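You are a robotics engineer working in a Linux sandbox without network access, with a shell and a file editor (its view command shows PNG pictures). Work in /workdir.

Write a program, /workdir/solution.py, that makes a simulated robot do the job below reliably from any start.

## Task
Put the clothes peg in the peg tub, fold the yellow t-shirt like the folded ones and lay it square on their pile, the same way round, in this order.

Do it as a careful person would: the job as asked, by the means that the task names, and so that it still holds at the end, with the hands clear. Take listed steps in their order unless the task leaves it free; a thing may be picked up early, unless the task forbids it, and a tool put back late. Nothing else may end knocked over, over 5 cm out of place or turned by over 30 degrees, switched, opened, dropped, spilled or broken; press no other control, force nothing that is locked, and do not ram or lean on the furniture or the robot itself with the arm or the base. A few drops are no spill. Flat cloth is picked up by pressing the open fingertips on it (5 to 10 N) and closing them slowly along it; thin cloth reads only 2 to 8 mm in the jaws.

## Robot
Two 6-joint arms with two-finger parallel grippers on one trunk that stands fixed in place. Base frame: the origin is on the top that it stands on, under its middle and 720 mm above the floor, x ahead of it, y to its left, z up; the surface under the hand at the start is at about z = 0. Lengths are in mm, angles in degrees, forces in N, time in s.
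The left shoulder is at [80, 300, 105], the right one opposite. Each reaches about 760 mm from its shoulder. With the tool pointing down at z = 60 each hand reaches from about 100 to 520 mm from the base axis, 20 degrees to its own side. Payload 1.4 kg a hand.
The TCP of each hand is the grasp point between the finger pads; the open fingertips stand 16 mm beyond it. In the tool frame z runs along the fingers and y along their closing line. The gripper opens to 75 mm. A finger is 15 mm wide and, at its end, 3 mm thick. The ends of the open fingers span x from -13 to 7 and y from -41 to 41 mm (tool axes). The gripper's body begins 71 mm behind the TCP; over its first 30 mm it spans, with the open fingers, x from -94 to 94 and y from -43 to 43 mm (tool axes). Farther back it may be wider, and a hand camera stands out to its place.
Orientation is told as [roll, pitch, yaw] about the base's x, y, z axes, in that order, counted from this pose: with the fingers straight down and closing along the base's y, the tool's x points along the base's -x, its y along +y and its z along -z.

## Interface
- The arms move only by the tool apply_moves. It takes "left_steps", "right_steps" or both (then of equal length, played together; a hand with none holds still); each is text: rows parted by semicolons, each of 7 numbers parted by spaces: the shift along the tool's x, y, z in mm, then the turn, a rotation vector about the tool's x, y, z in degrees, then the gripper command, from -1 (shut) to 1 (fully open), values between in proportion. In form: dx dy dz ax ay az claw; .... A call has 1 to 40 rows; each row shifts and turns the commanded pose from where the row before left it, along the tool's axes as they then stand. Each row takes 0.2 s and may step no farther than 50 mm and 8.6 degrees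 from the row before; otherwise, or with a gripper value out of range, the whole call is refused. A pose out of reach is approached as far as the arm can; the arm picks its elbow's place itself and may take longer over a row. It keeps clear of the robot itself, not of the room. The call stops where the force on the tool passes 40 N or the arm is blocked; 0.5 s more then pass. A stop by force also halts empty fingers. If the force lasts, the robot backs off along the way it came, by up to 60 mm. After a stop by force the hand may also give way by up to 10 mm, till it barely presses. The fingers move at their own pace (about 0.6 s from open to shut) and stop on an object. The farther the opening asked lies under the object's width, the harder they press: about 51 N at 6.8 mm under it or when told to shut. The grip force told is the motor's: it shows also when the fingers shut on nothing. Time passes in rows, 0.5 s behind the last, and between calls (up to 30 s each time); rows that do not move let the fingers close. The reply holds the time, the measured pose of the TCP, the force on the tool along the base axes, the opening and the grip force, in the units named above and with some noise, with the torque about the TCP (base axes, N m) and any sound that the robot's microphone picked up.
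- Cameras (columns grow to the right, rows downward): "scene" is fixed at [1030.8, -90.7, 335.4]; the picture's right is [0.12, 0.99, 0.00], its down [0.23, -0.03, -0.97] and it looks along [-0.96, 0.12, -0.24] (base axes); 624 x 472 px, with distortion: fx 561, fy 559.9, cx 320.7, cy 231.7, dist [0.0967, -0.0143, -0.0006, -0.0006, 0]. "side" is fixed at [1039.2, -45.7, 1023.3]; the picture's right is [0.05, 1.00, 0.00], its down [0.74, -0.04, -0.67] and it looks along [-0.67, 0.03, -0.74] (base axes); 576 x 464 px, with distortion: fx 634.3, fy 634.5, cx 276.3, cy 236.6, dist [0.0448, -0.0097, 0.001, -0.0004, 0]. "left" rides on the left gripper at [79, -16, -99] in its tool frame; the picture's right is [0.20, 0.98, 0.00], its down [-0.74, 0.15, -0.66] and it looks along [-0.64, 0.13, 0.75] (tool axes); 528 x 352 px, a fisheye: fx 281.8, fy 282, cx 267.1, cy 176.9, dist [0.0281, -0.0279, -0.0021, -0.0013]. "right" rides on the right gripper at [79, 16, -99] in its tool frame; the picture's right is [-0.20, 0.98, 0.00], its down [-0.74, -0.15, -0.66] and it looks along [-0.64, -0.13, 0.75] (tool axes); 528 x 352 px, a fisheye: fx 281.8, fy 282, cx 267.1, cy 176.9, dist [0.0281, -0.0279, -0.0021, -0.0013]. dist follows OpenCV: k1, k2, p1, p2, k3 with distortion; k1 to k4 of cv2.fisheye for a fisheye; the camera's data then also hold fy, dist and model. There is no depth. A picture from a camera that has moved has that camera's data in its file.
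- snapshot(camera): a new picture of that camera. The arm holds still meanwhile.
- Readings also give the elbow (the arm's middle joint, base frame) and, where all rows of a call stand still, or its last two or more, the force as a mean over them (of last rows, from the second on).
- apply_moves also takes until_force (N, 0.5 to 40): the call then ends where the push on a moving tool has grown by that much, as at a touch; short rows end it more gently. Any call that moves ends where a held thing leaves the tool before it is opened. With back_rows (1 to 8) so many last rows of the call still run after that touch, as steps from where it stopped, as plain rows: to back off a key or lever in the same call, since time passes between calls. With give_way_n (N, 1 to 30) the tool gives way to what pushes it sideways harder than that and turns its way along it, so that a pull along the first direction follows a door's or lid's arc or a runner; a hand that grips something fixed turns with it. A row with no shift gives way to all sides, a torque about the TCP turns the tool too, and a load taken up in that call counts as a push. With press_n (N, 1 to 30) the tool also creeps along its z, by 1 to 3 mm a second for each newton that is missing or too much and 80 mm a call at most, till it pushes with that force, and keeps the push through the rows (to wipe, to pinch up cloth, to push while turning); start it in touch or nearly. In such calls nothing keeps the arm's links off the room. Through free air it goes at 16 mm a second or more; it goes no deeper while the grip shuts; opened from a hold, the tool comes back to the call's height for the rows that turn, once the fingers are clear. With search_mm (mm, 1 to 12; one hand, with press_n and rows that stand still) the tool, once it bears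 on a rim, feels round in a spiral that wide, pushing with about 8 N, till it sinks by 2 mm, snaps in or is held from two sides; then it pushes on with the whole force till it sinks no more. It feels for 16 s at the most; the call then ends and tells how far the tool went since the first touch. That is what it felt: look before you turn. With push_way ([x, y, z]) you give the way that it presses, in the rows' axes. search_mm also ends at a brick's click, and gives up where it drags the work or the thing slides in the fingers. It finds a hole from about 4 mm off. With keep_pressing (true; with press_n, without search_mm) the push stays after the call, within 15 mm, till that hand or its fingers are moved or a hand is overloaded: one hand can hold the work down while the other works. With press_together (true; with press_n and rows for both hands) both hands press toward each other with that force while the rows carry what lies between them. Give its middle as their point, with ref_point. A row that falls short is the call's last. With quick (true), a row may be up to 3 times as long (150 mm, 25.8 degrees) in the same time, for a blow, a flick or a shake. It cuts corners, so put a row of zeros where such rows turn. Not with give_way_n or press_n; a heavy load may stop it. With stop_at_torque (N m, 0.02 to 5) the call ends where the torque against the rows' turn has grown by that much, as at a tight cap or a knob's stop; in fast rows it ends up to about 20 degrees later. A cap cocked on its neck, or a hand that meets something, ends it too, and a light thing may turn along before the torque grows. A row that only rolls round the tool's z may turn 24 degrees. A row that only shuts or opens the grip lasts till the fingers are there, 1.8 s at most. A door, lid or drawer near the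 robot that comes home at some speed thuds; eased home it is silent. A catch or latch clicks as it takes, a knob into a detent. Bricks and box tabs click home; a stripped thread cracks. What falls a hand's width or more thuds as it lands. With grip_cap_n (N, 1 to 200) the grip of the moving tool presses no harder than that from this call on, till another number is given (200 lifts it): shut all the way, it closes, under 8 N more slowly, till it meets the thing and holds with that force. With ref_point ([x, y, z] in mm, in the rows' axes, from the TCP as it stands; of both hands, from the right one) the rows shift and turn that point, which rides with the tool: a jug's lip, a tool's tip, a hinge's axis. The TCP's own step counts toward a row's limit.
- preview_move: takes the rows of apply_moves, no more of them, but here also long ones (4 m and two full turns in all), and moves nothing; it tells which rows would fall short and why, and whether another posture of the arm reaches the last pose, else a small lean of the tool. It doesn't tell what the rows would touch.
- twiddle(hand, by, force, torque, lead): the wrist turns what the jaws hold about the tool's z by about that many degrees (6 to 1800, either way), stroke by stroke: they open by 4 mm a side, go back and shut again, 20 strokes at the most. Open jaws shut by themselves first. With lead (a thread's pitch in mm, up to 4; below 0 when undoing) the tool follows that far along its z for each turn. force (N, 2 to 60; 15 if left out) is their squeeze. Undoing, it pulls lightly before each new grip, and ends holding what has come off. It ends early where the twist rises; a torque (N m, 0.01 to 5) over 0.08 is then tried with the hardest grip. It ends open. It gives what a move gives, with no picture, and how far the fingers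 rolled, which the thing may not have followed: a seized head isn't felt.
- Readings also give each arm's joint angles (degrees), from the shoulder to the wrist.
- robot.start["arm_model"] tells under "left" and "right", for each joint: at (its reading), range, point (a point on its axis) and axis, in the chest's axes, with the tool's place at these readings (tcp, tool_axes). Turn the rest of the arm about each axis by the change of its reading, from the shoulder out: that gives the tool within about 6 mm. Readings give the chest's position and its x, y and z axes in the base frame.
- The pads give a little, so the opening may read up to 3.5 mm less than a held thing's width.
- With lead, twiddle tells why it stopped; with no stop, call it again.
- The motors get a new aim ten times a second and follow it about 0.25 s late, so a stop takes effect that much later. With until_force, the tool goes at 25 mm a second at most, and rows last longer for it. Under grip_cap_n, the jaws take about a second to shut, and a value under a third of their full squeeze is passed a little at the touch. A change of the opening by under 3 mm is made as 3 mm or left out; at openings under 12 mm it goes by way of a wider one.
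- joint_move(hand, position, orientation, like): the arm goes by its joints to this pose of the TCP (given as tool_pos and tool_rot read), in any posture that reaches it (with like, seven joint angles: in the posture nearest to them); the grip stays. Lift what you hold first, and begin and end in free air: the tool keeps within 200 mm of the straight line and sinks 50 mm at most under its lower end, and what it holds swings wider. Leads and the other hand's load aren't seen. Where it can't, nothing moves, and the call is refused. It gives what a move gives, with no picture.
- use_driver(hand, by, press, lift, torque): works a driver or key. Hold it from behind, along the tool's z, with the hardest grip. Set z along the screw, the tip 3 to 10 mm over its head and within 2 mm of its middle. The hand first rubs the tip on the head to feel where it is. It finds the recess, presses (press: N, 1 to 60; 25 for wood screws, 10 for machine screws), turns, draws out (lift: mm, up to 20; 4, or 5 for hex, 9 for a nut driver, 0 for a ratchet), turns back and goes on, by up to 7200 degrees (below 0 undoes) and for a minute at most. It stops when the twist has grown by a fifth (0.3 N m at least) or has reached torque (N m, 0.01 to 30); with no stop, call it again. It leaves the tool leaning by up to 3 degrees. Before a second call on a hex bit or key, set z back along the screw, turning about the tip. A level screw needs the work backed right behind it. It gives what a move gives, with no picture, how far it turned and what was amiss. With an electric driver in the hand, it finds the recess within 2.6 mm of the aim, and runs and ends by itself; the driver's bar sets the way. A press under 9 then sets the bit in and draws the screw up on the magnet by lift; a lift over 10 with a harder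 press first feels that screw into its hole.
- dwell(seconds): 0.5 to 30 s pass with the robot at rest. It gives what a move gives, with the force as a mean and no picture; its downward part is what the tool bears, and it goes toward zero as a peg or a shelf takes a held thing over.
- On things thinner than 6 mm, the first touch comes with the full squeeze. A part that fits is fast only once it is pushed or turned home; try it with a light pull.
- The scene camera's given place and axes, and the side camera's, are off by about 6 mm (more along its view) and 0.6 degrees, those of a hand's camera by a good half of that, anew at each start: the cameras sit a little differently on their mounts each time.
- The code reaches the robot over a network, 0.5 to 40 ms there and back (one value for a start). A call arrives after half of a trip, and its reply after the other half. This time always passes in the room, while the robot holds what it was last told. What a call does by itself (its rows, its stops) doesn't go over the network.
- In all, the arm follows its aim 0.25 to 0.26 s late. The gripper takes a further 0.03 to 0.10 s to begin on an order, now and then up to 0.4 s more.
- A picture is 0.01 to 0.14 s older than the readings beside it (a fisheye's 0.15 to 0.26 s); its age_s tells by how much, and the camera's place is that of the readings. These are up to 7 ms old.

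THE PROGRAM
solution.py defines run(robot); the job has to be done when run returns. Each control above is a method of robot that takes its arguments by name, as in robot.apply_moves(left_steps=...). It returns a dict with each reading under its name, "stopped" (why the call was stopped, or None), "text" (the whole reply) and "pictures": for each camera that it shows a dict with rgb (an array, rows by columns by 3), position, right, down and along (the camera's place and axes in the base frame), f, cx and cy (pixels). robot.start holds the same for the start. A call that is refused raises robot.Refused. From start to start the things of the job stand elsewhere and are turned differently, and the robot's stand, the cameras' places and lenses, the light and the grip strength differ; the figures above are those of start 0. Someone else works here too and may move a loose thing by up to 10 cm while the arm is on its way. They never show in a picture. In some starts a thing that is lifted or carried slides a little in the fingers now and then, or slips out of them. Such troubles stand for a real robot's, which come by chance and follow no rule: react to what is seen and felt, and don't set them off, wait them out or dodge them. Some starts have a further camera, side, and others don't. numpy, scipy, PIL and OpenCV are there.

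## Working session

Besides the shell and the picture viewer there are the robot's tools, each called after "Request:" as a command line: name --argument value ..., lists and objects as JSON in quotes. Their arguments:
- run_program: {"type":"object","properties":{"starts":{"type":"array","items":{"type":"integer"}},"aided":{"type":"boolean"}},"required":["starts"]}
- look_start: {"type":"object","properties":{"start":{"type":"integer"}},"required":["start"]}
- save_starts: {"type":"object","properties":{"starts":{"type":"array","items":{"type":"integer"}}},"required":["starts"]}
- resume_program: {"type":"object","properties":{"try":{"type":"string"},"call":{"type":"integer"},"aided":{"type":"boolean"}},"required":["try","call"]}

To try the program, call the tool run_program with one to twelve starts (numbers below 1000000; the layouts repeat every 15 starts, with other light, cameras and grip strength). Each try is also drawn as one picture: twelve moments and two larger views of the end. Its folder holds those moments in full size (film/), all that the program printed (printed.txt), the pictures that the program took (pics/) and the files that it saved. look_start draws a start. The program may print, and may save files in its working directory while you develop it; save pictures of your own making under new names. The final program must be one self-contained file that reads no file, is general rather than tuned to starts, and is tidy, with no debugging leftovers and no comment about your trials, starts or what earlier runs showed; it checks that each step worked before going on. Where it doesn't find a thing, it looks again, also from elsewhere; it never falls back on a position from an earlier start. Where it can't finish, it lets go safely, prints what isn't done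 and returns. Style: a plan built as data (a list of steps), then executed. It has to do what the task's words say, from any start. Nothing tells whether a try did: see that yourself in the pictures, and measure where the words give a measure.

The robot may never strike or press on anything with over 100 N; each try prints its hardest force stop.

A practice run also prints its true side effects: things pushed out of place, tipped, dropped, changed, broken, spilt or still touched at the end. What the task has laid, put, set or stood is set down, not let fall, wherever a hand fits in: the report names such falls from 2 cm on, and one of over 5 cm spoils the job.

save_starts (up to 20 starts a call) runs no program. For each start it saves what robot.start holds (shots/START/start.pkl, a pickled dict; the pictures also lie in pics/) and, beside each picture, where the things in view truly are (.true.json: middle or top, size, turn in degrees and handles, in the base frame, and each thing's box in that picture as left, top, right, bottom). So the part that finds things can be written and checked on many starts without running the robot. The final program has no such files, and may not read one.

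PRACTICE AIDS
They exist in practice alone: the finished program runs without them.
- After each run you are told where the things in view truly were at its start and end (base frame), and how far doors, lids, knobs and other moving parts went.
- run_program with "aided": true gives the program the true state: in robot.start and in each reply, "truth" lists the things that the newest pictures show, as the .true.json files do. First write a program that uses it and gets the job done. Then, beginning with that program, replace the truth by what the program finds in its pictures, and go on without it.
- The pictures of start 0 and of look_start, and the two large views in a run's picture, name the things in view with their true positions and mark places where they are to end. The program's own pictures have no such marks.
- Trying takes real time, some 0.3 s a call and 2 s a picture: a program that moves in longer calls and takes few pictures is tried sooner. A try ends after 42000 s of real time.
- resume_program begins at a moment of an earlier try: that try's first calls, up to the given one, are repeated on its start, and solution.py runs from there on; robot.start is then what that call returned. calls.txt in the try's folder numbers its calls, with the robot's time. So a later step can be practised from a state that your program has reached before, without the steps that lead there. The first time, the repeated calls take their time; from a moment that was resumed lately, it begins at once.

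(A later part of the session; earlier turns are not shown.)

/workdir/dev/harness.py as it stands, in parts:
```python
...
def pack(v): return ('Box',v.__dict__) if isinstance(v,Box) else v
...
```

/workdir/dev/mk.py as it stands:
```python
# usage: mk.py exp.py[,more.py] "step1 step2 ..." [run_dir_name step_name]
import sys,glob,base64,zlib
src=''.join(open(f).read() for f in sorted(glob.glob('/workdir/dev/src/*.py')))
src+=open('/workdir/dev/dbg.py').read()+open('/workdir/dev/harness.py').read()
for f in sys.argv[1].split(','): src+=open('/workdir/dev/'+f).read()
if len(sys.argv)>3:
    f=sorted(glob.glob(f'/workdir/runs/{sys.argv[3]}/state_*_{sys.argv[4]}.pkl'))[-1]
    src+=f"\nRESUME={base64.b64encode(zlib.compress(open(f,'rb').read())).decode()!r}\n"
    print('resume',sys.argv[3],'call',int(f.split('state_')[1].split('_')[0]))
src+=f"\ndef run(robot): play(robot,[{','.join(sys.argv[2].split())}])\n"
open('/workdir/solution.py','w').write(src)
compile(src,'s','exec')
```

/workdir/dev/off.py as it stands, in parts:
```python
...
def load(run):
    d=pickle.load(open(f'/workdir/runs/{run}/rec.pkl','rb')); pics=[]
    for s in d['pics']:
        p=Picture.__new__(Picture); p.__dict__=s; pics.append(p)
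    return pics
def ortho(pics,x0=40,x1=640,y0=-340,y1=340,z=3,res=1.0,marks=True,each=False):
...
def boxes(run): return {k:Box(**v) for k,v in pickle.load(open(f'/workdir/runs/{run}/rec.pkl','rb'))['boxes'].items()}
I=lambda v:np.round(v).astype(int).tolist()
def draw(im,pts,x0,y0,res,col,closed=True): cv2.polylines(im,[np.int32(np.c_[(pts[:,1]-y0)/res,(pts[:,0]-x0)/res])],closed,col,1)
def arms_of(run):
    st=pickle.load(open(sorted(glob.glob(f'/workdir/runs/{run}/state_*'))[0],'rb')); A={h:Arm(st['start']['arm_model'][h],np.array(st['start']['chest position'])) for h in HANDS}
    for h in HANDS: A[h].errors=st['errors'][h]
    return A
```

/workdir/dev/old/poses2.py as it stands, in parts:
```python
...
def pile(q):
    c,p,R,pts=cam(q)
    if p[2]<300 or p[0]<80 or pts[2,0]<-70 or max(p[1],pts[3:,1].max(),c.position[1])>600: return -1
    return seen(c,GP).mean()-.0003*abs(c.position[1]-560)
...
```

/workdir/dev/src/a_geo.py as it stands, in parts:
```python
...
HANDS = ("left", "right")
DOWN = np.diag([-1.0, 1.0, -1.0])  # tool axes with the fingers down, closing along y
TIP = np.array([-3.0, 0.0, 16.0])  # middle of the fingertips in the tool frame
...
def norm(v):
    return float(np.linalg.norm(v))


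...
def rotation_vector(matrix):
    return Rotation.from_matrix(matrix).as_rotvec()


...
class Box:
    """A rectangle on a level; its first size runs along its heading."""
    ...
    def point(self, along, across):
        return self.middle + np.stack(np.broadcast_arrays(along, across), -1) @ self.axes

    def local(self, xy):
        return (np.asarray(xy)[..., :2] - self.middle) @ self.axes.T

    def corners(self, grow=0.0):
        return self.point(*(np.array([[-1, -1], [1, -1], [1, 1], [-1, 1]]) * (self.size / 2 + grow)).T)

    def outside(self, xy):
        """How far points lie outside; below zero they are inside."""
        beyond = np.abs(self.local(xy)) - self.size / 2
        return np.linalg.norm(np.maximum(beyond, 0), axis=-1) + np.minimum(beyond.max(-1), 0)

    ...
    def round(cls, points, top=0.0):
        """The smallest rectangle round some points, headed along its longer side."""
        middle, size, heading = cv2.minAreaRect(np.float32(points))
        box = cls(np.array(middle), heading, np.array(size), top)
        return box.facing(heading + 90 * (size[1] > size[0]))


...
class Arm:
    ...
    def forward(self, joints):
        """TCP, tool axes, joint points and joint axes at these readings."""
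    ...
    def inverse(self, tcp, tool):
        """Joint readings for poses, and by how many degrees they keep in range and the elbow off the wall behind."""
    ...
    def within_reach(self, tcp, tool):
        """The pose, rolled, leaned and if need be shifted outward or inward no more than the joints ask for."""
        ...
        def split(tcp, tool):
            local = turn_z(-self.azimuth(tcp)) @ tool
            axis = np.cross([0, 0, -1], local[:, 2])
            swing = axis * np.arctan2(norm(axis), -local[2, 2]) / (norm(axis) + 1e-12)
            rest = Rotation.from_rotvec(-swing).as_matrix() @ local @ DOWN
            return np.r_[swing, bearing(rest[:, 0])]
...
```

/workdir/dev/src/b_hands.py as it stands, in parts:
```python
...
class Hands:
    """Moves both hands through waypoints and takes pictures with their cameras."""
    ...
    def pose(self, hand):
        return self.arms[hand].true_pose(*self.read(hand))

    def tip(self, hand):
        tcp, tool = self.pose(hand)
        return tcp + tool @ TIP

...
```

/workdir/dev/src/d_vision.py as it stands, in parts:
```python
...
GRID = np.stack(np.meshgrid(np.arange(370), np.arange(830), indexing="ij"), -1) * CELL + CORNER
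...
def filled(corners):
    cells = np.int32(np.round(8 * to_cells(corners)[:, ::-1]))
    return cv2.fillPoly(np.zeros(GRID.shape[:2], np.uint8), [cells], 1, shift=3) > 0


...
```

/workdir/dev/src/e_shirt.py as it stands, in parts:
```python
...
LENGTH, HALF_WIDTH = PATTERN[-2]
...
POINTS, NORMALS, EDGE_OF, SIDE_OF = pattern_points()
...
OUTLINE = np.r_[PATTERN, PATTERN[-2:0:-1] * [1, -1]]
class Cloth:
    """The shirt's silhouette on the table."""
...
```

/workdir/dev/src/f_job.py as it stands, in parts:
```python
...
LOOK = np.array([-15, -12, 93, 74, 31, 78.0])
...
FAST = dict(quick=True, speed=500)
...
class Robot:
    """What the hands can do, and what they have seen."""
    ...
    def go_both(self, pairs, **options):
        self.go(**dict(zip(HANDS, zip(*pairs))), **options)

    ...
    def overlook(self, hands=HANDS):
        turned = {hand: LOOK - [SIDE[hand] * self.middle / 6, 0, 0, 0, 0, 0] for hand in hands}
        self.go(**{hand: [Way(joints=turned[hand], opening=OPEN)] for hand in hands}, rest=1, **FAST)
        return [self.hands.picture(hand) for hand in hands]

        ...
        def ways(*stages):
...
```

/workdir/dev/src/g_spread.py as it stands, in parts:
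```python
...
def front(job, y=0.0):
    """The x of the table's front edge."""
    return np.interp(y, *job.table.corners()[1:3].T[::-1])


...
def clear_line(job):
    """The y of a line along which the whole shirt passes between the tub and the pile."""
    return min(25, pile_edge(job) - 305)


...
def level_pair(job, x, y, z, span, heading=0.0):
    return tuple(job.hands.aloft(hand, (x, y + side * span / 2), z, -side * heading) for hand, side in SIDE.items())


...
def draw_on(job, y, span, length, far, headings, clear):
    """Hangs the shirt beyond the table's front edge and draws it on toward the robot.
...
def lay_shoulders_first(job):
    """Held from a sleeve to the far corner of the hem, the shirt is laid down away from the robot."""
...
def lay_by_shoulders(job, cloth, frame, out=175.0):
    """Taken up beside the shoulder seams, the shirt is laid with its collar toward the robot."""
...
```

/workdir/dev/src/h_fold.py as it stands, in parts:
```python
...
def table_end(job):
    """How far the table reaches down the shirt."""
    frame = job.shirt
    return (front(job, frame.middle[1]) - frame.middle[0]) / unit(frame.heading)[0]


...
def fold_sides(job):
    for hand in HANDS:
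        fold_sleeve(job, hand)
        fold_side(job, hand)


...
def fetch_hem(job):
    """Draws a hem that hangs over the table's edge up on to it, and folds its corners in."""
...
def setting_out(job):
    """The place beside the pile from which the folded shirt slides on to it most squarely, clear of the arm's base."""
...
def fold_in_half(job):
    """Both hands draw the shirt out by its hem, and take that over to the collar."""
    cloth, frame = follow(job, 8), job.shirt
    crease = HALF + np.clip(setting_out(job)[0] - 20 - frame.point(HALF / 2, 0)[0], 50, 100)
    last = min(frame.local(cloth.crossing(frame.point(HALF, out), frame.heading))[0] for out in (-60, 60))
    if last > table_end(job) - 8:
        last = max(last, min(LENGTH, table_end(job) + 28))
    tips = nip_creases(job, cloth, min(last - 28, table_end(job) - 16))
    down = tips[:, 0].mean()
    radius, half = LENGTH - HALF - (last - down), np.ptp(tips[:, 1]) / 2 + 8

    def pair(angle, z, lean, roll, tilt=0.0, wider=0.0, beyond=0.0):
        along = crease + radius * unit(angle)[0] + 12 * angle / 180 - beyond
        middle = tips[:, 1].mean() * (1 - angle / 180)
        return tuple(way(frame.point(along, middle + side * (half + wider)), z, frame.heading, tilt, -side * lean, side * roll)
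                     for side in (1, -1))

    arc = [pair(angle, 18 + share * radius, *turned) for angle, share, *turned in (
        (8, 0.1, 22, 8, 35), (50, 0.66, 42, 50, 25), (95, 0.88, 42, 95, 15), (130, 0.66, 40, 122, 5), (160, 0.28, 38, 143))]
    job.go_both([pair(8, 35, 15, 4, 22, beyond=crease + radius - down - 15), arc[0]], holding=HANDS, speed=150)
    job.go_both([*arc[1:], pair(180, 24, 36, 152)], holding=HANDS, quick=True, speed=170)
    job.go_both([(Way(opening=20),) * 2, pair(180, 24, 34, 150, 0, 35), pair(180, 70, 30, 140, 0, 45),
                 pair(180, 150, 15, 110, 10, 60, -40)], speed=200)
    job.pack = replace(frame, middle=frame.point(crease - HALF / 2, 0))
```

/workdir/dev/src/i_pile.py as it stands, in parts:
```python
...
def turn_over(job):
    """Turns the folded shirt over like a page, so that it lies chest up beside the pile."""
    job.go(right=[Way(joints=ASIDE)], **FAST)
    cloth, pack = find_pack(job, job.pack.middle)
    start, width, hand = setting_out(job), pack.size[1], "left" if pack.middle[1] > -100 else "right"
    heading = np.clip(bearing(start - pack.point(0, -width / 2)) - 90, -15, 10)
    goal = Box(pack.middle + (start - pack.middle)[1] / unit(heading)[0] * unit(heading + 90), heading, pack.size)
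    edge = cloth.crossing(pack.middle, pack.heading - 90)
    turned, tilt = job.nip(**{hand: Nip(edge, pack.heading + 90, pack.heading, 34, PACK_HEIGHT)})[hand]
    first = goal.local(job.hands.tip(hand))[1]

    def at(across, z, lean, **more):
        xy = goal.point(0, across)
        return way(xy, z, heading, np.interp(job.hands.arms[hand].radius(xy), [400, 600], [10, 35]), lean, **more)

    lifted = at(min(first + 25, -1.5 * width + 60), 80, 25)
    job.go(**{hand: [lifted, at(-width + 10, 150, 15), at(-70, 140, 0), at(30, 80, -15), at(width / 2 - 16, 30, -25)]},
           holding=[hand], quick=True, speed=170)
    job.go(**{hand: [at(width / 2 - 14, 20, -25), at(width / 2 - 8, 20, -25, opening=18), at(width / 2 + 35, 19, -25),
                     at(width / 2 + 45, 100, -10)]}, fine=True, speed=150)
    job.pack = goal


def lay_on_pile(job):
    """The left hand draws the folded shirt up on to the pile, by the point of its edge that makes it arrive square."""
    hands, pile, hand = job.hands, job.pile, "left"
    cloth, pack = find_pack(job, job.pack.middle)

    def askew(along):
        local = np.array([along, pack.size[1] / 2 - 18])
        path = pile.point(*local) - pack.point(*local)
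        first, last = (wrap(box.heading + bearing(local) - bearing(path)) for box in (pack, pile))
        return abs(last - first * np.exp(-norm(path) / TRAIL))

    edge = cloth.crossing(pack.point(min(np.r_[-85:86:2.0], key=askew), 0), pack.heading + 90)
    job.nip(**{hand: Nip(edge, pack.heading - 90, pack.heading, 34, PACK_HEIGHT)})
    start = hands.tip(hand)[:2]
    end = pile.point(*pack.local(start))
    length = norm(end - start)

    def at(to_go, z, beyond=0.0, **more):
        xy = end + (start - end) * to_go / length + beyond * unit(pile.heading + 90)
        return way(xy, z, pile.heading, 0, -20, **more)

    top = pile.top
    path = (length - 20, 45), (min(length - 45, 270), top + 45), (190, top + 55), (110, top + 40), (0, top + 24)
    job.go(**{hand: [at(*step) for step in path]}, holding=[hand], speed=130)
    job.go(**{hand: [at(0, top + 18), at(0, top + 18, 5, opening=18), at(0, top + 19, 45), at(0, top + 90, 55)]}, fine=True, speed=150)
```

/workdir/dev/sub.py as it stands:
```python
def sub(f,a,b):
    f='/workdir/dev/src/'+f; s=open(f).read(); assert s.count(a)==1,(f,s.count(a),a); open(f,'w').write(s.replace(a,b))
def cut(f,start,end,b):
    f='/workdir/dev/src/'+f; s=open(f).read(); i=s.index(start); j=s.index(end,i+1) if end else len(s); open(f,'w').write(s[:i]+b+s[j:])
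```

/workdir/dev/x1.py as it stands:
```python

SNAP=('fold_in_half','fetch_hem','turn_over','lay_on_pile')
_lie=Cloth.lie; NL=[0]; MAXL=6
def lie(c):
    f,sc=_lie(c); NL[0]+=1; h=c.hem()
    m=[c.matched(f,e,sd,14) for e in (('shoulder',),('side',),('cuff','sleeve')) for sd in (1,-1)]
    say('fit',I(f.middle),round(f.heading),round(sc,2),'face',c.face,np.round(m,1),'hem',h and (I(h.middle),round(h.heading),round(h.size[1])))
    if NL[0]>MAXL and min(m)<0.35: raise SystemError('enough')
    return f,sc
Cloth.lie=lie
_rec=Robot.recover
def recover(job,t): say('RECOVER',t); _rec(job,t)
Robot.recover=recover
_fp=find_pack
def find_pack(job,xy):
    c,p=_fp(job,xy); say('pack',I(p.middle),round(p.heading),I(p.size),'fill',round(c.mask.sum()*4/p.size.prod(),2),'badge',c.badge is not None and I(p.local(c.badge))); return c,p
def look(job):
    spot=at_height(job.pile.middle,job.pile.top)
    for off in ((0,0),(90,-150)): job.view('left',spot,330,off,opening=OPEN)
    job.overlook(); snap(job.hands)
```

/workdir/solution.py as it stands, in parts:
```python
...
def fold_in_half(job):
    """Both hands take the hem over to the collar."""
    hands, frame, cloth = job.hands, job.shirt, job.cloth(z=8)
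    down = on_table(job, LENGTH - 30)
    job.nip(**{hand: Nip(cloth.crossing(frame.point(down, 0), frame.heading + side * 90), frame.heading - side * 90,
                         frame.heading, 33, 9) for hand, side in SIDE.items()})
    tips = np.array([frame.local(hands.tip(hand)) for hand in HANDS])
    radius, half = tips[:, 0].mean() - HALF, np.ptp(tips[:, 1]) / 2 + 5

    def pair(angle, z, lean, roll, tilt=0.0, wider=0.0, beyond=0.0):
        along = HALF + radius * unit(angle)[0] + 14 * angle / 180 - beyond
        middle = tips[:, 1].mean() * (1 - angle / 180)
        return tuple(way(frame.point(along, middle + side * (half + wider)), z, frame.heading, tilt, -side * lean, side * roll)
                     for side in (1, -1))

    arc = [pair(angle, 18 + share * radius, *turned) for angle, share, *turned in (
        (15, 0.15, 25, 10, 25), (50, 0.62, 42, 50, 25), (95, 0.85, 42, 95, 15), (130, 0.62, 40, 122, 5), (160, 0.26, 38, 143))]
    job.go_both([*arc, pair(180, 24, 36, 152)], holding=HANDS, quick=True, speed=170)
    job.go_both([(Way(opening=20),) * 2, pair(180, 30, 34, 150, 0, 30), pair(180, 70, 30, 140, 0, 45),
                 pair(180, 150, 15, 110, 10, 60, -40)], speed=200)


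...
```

```bash
cd /workdir; python3 - <<'E'
exec(open('/workdir/dev/sub.py').read())
sub('h_fold.py','(50, 0.66, 42, 50, 25), (95, 0.88, 42, 95, 15), (130, 0.66, 40, 122, 5), (160, 0.28, 38, 143)','(50, 0.62, 42, 50, 25), (95, 0.85, 42, 95, 15), (130, 0.62, 40, 122, 5), (160, 0.26, 38, 143)')
E
cat > dev/mock.py <<'E'
# kinematic mock: checks reach and code paths with synthetic silhouettes
exec(open('/workdir/dev/off.py').read())
LAY=[(222,584,101),(256,515,115),(237,533,70),(198,532,85),(244,624,60),(213,570,120),(315,529,81),(285,341,65),(264,559,65),(301,643,73),(177,630,87),(290,500,95),(208,552,111),(345,590,109),(323,239,94)]
ST=pickle.load(open(sorted(glob.glob('/workdir/runs/041_start81/state_*'))[3],'rb'))
class Fake:
    def __init__(s):
        s.A=arms_of('041_start81'); s.pose={h:s.A[h].forward(LOOK)[:2] for h in HANDS}; s.op={h:75. for h in HANDS}; s.t=0; s.worst=[]
        s.start={**ST['start'],**s.read(),'pictures':{h:dict(rgb=0,position=[0]*3,right=[0]*3,down=[0]*3,along=[0]*3,f=1,cx=1,cy=1) for h in HANDS}}
    def read(s):
        r=dict(text='',stopped=None,clock=s.t)
        for h in HANDS:
            p,R=s.pose[h]; j=np.zeros(7); j[s.A[h].used]=s.A[h].inverse(p,R)[0]
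            r.update({h+'_tool_pos':p,h+'_tool_rot':Rotation.from_matrix(R@DOWN).as_euler('xyz',degrees=True),h+'_joint angles':j,h+'_opening':s.op[h]})
        return r
    def apply_moves(s,**k):
        for h in HANDS:
            for row in k.get(h+'_steps','').split(';'):
                if not row.strip(): continue
                v=np.array(row.split(),float); p,R=s.pose[h]; j0=s.A[h].inverse(p,R)[0]
                s.pose[h]=p+R@v[:3],R@Rotation.from_rotvec(v[3:6],degrees=True).as_matrix(); s.op[h]=max((v[6]+1)*37.5,2.5)
                j,m=s.A[h].inverse(*s.pose[h]); s.worst.append((float(m),np.abs(j-j0).max()))
        s.t+=0.5+0.2*max(len(k.get(h+'_steps','').split(';')) for h in HANDS); return s.read()
_mv=Hands.move
def mv(self,ways,**k):
    f=sys._getframe(1)
    while f.f_code.co_name in('go','go_both'): f=f.f_back
    self.robot.worst=[]
    for h,L in ways.items():
        for i,w in enumerate(L):
            if w.tip is None: continue
            tcp=w.tip-w.tool@TIP; p,R=self.arms[h].within_reach(tcp,w.tool); d=norm(p-tcp); a=np.degrees(norm(rotation_vector(R@w.tool.T)))
            if d>3 or a>ANG: print(f'   {f.f_code.co_name} {h} way{i} {I(w.tip)} shift {d:.0f} turn {a:.0f}')
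    ok=_mv(self,ways,**k); W=np.array(self.robot.worst)
    if W[:,0].min()<0.5 or W[:,1].max()>30: print('  ',f.f_code.co_name,'margin',round(W[:,0].min()),'jump',round(W[:,1].max()))
    return ok
Hands.move=mv; ANG=float(os.environ.get('ANG',12))
def synth(job,poly):
    global coloured
    m=filled(poly)&(GRID[...,0]<front(job)+10); coloured=lambda *a,**k:(m,~m); return Cloth([],job.table,job.pile)
def mock(i):
    x,y,yaw=LAY[i]; job=Robot(Fake()); job.hands.mounts=ST['mounts']
    for h in HANDS: job.hands.arms[h].errors=ST['errors'][h]
    job.hands.picture=lambda h:None
    f={1:490,7:490,14:490,10:440}.get(i,540); r={1:-415,7:-615,14:-615}.get(i,-365)
    job.pile=Box(np.array([x,y],float),yaw-90,np.array([244.,215]),62); job.table=Box(np.array([(f-100)/2,(800+r)/2]),0,np.array([f+100,800.-r]))
    job.tub=Box(job.table.corners(-62)[1],0,np.array([105.,105]),50)
    job.middle=next((y for y in np.r_[0:-200:-10.0] if job.pile.outside(POINTS + [90, y]).min() > 20), -200.0)
    return job
def rect(fr,a,b,w): return fr.point(np.array([a,a,b,b]),np.array([-w,w,w,-w]))
E
cat > dev/t_mock.py <<'E'
exec(open('/workdir/dev/mock.py').read())
for i in map(int,sys.argv[1:]):
    job=mock(i); print('layout',i)
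    y=clear_line(job); job.go_both([level_pair(job,350,y,420,560)],**FAST); lay_shoulders_first(job); job.overlook()
    fr=Box(np.array([270,y+50.]),-14,np.zeros(2)); lay_by_shoulders(job,synth(job,fr.point(*OUTLINE.T)),fr) if 0 else None
    job.go_both([level_pair(job,400,job.middle,300,376,95)],**FAST); draw_on(job,job.middle,376,LENGTH-69,None,(95,128),125); x=job.hands.tip('left')[0]-55
    job.shirt=fr=Box(np.array([x,job.middle]),0,np.zeros(2)); print(' collar',round(x))
    job.cloth=lambda *a,**k:(job.overlook(),synth(job,poly))[1]
    poly=fr.point(*OUTLINE.T); fold_sides(job)
    poly=rect(fr,0,LENGTH,105); fetch_hem(job)
    if LENGTH-table_end(job)>28: poly=rect(fr,0,table_end(job)-35,105)
    fold_in_half(job); p=job.pack; synth(job,rect(p,-120,120,105)); turn_over(job); print(' pack',I(p.middle),'->',I(job.pack.middle),round(job.pack.heading),'want',I(setting_out(job)))
    synth(job,rect(job.pack,-120,120,105)); lay_on_pile(job); print(' t',round(job.hands.robot.t))
E
python3 dev/t_mock.py 0 3 4 5 7 10 14
```

```text
layout 0
 collar 59
   fold_inward left way3 [228, -59, 82] shift 0 turn 18
   fold_inward left way3 [484, 49, 20] shift 0 turn 14
   fold_inward left way0 [484, 49, 15] shift 0 turn 12
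   fold_inward left way1 [484, 45, 15] shift 0 turn 14
   fold_inward left way2 [484, 9, 17] shift 0 turn 20
   fold_inward left way3 [484, -6, 78] shift 0 turn 28
   fold_inward right way3 [230, 61, 82] shift 0 turn 18
   fold_inward right way3 [486, -46, 20] shift 0 turn 14
   fold_inward right way0 [486, -46, 15] shift 0 turn 14
   fold_inward right way1 [486, -42, 15] shift 0 turn 14
   fold_inward right way2 [486, -6, 17] shift 0 turn 20
   fold_inward right way3 [486, 9, 78] shift 0 turn 28
   nip margin 5 jump 35
   turn_over left way0 [254, -63, 80] shift 0 turn 16
   turn_over left way1 [261, -8, 150] shift 0 turn 12
 pack [262, 0] -> [286, 190] -7 want [300, 190]
   lay_on_pile left way4 [205, 663, 86] shift 0 turn 16
   lay_on_pile left way0 [205, 663, 80] shift 0 turn 14
   lay_on_pile left way1 [204, 667, 80] shift 0 turn 14
   lay_on_pile left way2 [196, 707, 81] shift 0 turn 20
   lay_on_pile left way3 [194, 716, 152] shift 0 turn 30
 t 105
layout 3
 collar 59
   fold_inward left way3 [228, -59, 82] shift 0 turn 18
   fold_inward left way3 [484, 49, 20] shift 0 turn 14
   fold_inward left way0 [484, 49, 15] shift 0 turn 12
   fold_inward left way1 [484, 45, 15] shift 0 turn 14
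   fold_inward left way2 [484, 9, 17] shift 0 turn 20
   fold_inward left way3 [484, -6, 78] shift 0 turn 28
   fold_inward right way3 [230, 61, 82] shift 0 turn 18
   fold_inward right way3 [486, -46, 20] shift 0 turn 14
   fold_inward right way0 [486, -46, 15] shift 0 turn 14
   fold_inward right way1 [486, -42, 15] shift 0 turn 14
   fold_inward right way2 [486, -6, 17] shift 0 turn 20
   fold_inward right way3 [486, 9, 78] shift 0 turn 28
   nip margin 5 jump 35
   turn_over left way0 [250, -60, 80] shift 0 turn 14
   turn_over left way1 [261, -6, 150] shift 0 turn 12
 pack [262, 0] -> [299, 190] -11 want [320, 190]
   lay_on_pile left way2 [171, 660, 81] shift 0 turn 14
   lay_on_pile left way3 [172, 670, 152] shift 0 turn 26
 t 105
layout 4
 collar 59
   fold_inward left way3 [228, -59, 82] shift 0 turn 18
   fold_inward left way3 [484, 49, 20] shift 0 turn 14
   fold_inward left way0 [484, 49, 15] shift 0 turn 12
   fold_inward left way1 [484, 45, 15] shift 0 turn 14
   fold_inward left way2 [484, 9, 17] shift 0 turn 20
   fold_inward left way3 [484, -6, 78] shift 0 turn 28
   fold_inward right way3 [230, 61, 82] shift 0 turn 18
   fold_inward right way3 [486, -46, 20] shift 0 turn 14
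   fold_inward right way0 [486, -46, 15] shift 0 turn 14
   fold_inward right way1 [486, -42, 15] shift 0 turn 14
   fold_inward right way2 [486, -6, 17] shift 0 turn 20
   fold_inward right way3 [486, 9, 78] shift 0 turn 28
   nip margin 5 jump 35
   turn_over left way0 [257, -64, 80] shift 0 turn 16
   turn_over left way1 [261, -9, 150] shift 0 turn 14
 pack [262, 0] -> [277, 190] -4 want [285, 190]
   lay_on_pile left way2 [234, 531, 117] shift 0 turn 14
   lay_on_pile left way3 [236, 611, 102] shift 0 turn 16
   lay_on_pile left way4 [238, 721, 86] shift 0 turn 22
   lay_on_pile left way0 [238, 721, 80] shift 0 turn 22
   lay_on_pile left way1 [240, 725, 80] shift 0 turn 22
   lay_on_pile left way2 [260, 760, 81] shift 0 turn 28
   lay_on_pile left way3 [265, 768, 152] shift 0 turn 38
 t 106
layout 5
 collar 59
   fold_inward left way3 [228, -59, 82] shift 0 turn 18
   fold_inward left way3 [484, 49, 20] shift 0 turn 14
   fold_inward left way0 [484, 49, 15] shift 0 turn 12
   fold_inward left way1 [484, 45, 15] shift 0 turn 14
   fold_inward left way2 [484, 9, 17] shift 0 turn 20
   fold_inward left way3 [484, -6, 78] shift 0 turn 28
   fold_inward right way3 [230, 61, 82] shift 0 turn 18
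   fold_inward right way3 [486, -46, 20] shift 0 turn 14
   fold_inward right way0 [486, -46, 15] shift 0 turn 14
   fold_inward right way1 [486, -42, 15] shift 0 turn 14
   fold_inward right way2 [486, -6, 17] shift 0 turn 20
   fold_inward right way3 [486, 9, 78] shift 0 turn 28
   nip margin 5 jump 35
   turn_over left way0 [248, -58, 80] shift 0 turn 14
 pack [262, 0] -> [306, 190] -13 want [330, 190]
   lay_on_pile left way2 [166, 687, 81] shift 0 turn 14
   lay_on_pile left way3 [161, 696, 152] shift 0 turn 26
 t 106
layout 7
 collar 102
   fold_inward left way2 [261, -87, 20] shift 0 turn 16
   fold_inward left way3 [268, -101, 81] shift 0 turn 24
   fold_inward left way3 [453, 11, 20] shift 0 turn 16
   fold_inward left way0 [453, 11, 15] shift 0 turn 16
   fold_inward left way1 [453, 7, 15] shift 0 turn 16
   fold_inward left way2 [453, -29, 17] shift 0 turn 22
   fold_inward left way3 [453, -44, 78] shift 0 turn 30
   fold_inward right way3 [269, 21, 81] shift 0 turn 16
   fold_inward right way2 [457, -49, 16] shift 0 turn 16
   fold_inward right way3 [457, -34, 77] shift 0 turn 24
   fold_in_half right way1 [174, -168, 24] shift 0 turn 12
   turn_over left way0 [273, -247, 80] shift 0 turn 48
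   turn_over left way1 [268, -192, 150] shift 0 turn 34
 pack [254, -40] -> [250, 7] 5 want [240, 7]
   lay_on_pile left way3 [318, 480, 152] shift 0 turn 22
 t 116
layout 10
 collar 59
   fold_inward left way3 [228, -59, 82] shift 0 turn 18
   fold_inward left way2 [405, 12, 16] shift 0 turn 14
   fold_inward left way3 [405, -3, 77] shift 0 turn 22
   fold_inward right way3 [230, 61, 82] shift 0 turn 18
   fold_inward right way2 [407, -8, 16] shift 0 turn 14
   fold_inward right way3 [407, 7, 77] shift 0 turn 24
   turn_over left way0 [253, -62, 80] shift 0 turn 16
 pack [262, 0] -> [290, 190] -8 want [305, 190]
   lay_on_pile left way3 [179, 605, 102] shift 0 turn 14
   lay_on_pile left way4 [149, 711, 86] shift 0 turn 20
   lay_on_pile left way0 [149, 711, 80] shift 0 turn 18
   lay_on_pile left way1 [150, 716, 80] shift 0 turn 20
   lay_on_pile left way2 [152, 756, 81] shift 0 turn 24
   lay_on_pile left way3 [152, 766, 152] shift 0 turn 36
 t 116
layout 14
   draw_on right way4 [290, -358, 120] shift 0 turn 15
   draw_on right way5 [231, -358, 60] shift 0 turn 23
   draw_on right way6 [171, -358, 14] shift 0 turn 31
   draw_on right way7 [171, -358, 14] shift 0 turn 31
   let_go right way1 [166, -363, 104] shift 25 turn 4
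 collar 111
   fold_inward left way1 [257, -66, 107] shift 0 turn 14
   fold_inward left way2 [255, -149, 81] shift 0 turn 24
   fold_inward left way3 [253, -183, 23] shift 0 turn 28
   fold_inward left way0 [253, -183, 18] shift 0 turn 28
   fold_inward left way1 [255, -187, 18] shift 0 turn 28
   fold_inward left way2 [270, -220, 20] shift 0 turn 38
   fold_inward left way3 [277, -233, 81] shift 0 turn 46
   nip margin 7 jump 33
   fold_inward left way1 [448, -66, 59] shift 0 turn 12
   fold_inward left way2 [449, -106, 47] shift 0 turn 22
   fold_inward left way3 [450, -122, 22] shift 0 turn 30
   fold_inward left way0 [450, -122, 17] shift 0 turn 28
   fold_inward left way1 [450, -126, 17] shift 0 turn 30
   fold_inward left way2 [450, -162, 19] shift 0 turn 36
   fold_inward left way3 [450, -177, 80] shift 0 turn 44
   nip margin 4 jump 33
   fold_in_half right way2 [304, -262, 148] shift 0 turn 25
   fold_in_half right way3 [244, -263, 72] shift 0 turn 54
   fold_in_half right way4 [233, -263, 24] shift 0 turn 64
   fold_in_half right way1 [233, -298, 24] shift 0 turn 60
   fold_in_half right way2 [233, -308, 70] shift 0 turn 58
   turn_over right way2 [333, 78, 19] shift 0 turn 14
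 pack [310, -170] -> [320, -62] -5 want [330, -62]
 t 126
```

```bash
cd /workdir; python3 - <<'E'
exec(open('/workdir/dev/off.py').read())
seen={}
for d in sorted(glob.glob('/workdir/runs/0[34]*_start*')):
    d=os.path.basename(d); s=int(d.split('start')[1])
    try: B=boxes(d); seen[s%15]=(I(B['table'].corners()[1:3]),I(B['pile'].corners()[:,1].max()),I(B['pile'].size),round(B['pile'].top),round(B['pile'].heading))
    except Exception as e: pass
for k in sorted(seen): print(k,seen[k])
E
```

```text
0 ([[539, -355], [529, 743]], 704, [228, 219], 51, 9)
1 ([[492, -416], [492, 768]], 657, [230, 223], 57, 25)
2 ([[536, -356], [536, 820]], 662, [224, 208], 59, -22)
3 ([[547, -366], [536, 828]], 637, [219, 207], 59, -8)
4 ([[544, -359], [534, 821]], 765, [227, 209], 58, -30)
5 ([[538, -360], [538, 832]], 708, [223, 204], 67, 30)
6 ([[540, -368], [540, 820]], 652, [227, 217], 52, -11)
7 ([[497, -609], [487, 588]], 484, [229, 216], 57, -25)
9 ([[537, -361], [548, 824]], 768, [226, 211], 54, -17)
10 ([[436, -365], [447, 827]], 736, [230, 206], 55, 0)
12 ([[542, -354], [532, 816]], 685, [226, 220], 54, 19)
13 ([[540, -358], [540, 834]], 728, [226, 207], 56, 20)
14 ([[498, -622], [488, 596]], 356, [234, 211], 57, 5)
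```

```bash
cd /workdir; cat > dev/t_pile.py <<'E'
exec(open('/workdir/dev/off.py').read())
E=[];ims=[]
for d in sorted(glob.glob('/workdir/runs/03[5-9]_start*')+glob.glob('/workdir/runs/04*_start*')):
    d=os.path.basename(d)
    try: B=boxes(d); P=load(d); p=B['pile']; t=P[0].truth['folded yellow t-shirt2']
    except Exception as e: continue
    T=Box(np.array(t['centre'][:2]),t['yaw']-90,np.array([244,215.]),62)
    E.append([*T.local(p.middle),p.heading-T.heading,p.top-62,*p.size])
    if d.startswith('041') and len(ims)<6:
        x,y=np.int32(T.middle); im=ortho([P[17]],x-170,x+170,y-170,y+170,z=p.top,res=.8,marks=False); draw(im,T.corners(),x-170,y-170,.8,(0,0,255)); draw(im,p.corners(),x-170,y-170,.8,(0,255,0)); ims.append(im)
E=np.array(E); print(len(E),E.mean(0).round(1),E.std(0).round(1),np.abs(E[:,:4]).max(0).round(1))
cv2.imwrite('/workdir/view/a.png',np.vstack([np.hstack(ims[:3]),np.hstack(ims[3:])]))
E
python3 dev/t_pile.py
```

```text
43 [  3.2  -4.7  -0.6  -7.1 226.8 211. ] [3.4 4.  1.4 8.2 3.6 6.4] [10.7 17.3  3.4 52. ]
```

View /workdir/view/a.png

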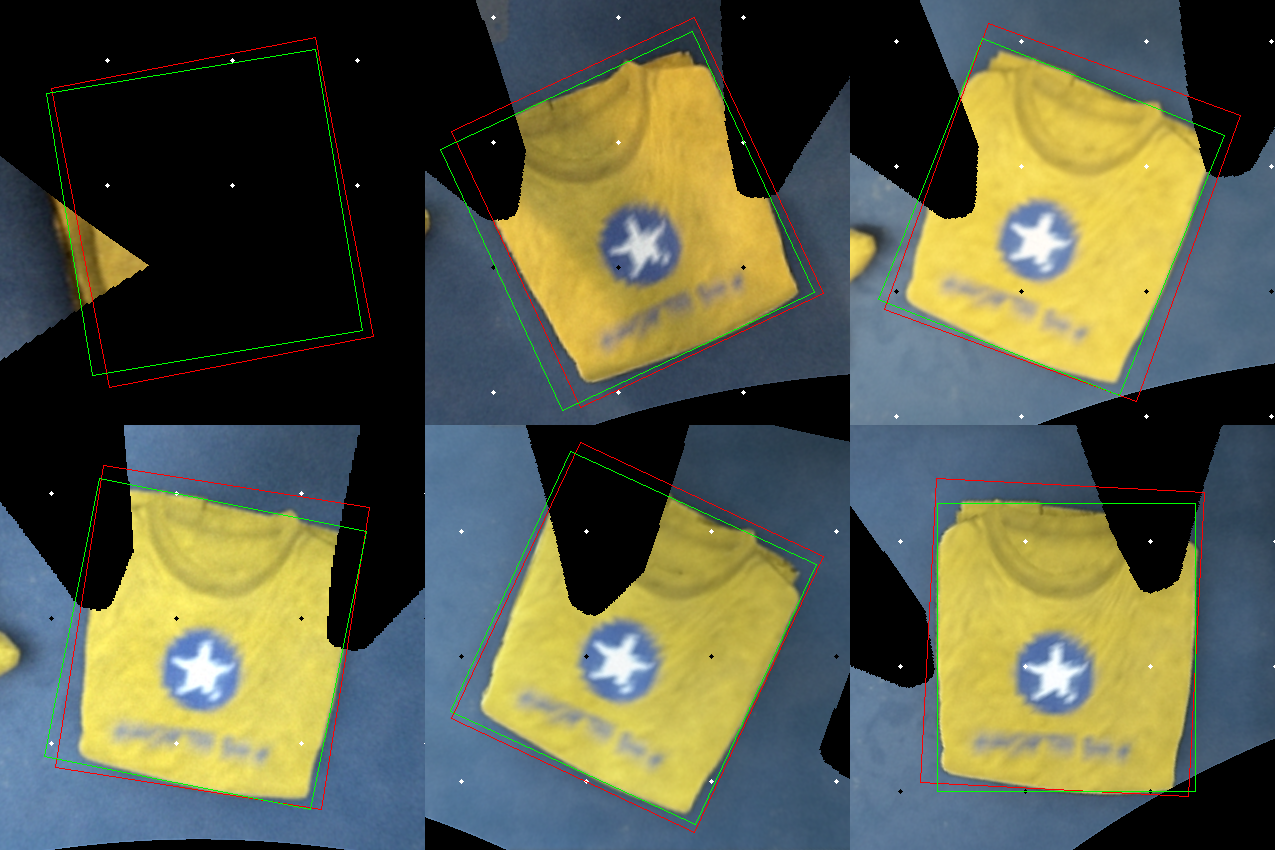

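```bash
cd /workdir; python3 - <<'E'
exec(open('/workdir/dev/sub.py').read())
sub('i_pile.py','''    start, width, hand = setting_out(job), pack.size[1], "left" if pack.middle[1] > -100 else "right"
''','''    start, width = setting_out(job), pack.size[1]
    hand = "left" if start[1] > 100 else "right"
''')
sub('i_pile.py','''    top = pile.top
''','''    top, wipe = pile.top + 7, np.clip(-job.table.outside(end) - 35, 10, 45)
''')
sub('i_pile.py','''[at(0, top + 18), at(0, top + 18, 5, opening=18), at(0, top + 19, 45), at(0, top + 90, 55)]''','''[at(0, top + 18), at(0, top + 18, 5, opening=18), at(0, top + 19, wipe), at(0, top + 90, wipe)]''')
E
python3 dev/t_mock.py 7 4 | grep -v fold_inward; python3 dev/mk.py x1.py "look_round find_the_pile put_peg_in_tub make_room spread_shirt fold_sides fetch_hem fold_in_half turn_over lay_on_pile look"
```

```text
layout 7
 collar 102
   fold_in_half right way1 [174, -168, 24] shift 0 turn 12
   turn_over right way4 [242, 96, 30] shift 0 turn 14
   turn_over right way0 [241, 98, 20] shift 0 turn 12
   turn_over right way1 [241, 104, 20] shift 0 turn 12
   turn_over right way2 [237, 146, 19] shift 0 turn 18
   turn_over right way3 [236, 156, 100] shift 0 turn 12
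 pack [254, -40] -> [250, 7] 5 want [240, 7]
   lay_on_pile left way3 [314, 471, 159] shift 0 turn 22
 t 115
layout 4
 collar 59
   nip margin 5 jump 35
   turn_over left way0 [257, -64, 80] shift 0 turn 16
   turn_over left way1 [261, -9, 150] shift 0 turn 14
 pack [262, 0] -> [277, 190] -4 want [285, 190]
   lay_on_pile left way2 [234, 531, 124] shift 0 turn 16
   lay_on_pile left way3 [236, 611, 109] shift 0 turn 16
   lay_on_pile left way4 [238, 721, 93] shift 0 turn 24
   lay_on_pile left way0 [238, 721, 87] shift 0 turn 22
   lay_on_pile left way1 [240, 725, 87] shift 0 turn 24
   lay_on_pile left way2 [260, 759, 88] shift 0 turn 30
   lay_on_pile left way3 [260, 759, 159] shift 0 turn 38
 t 106
```

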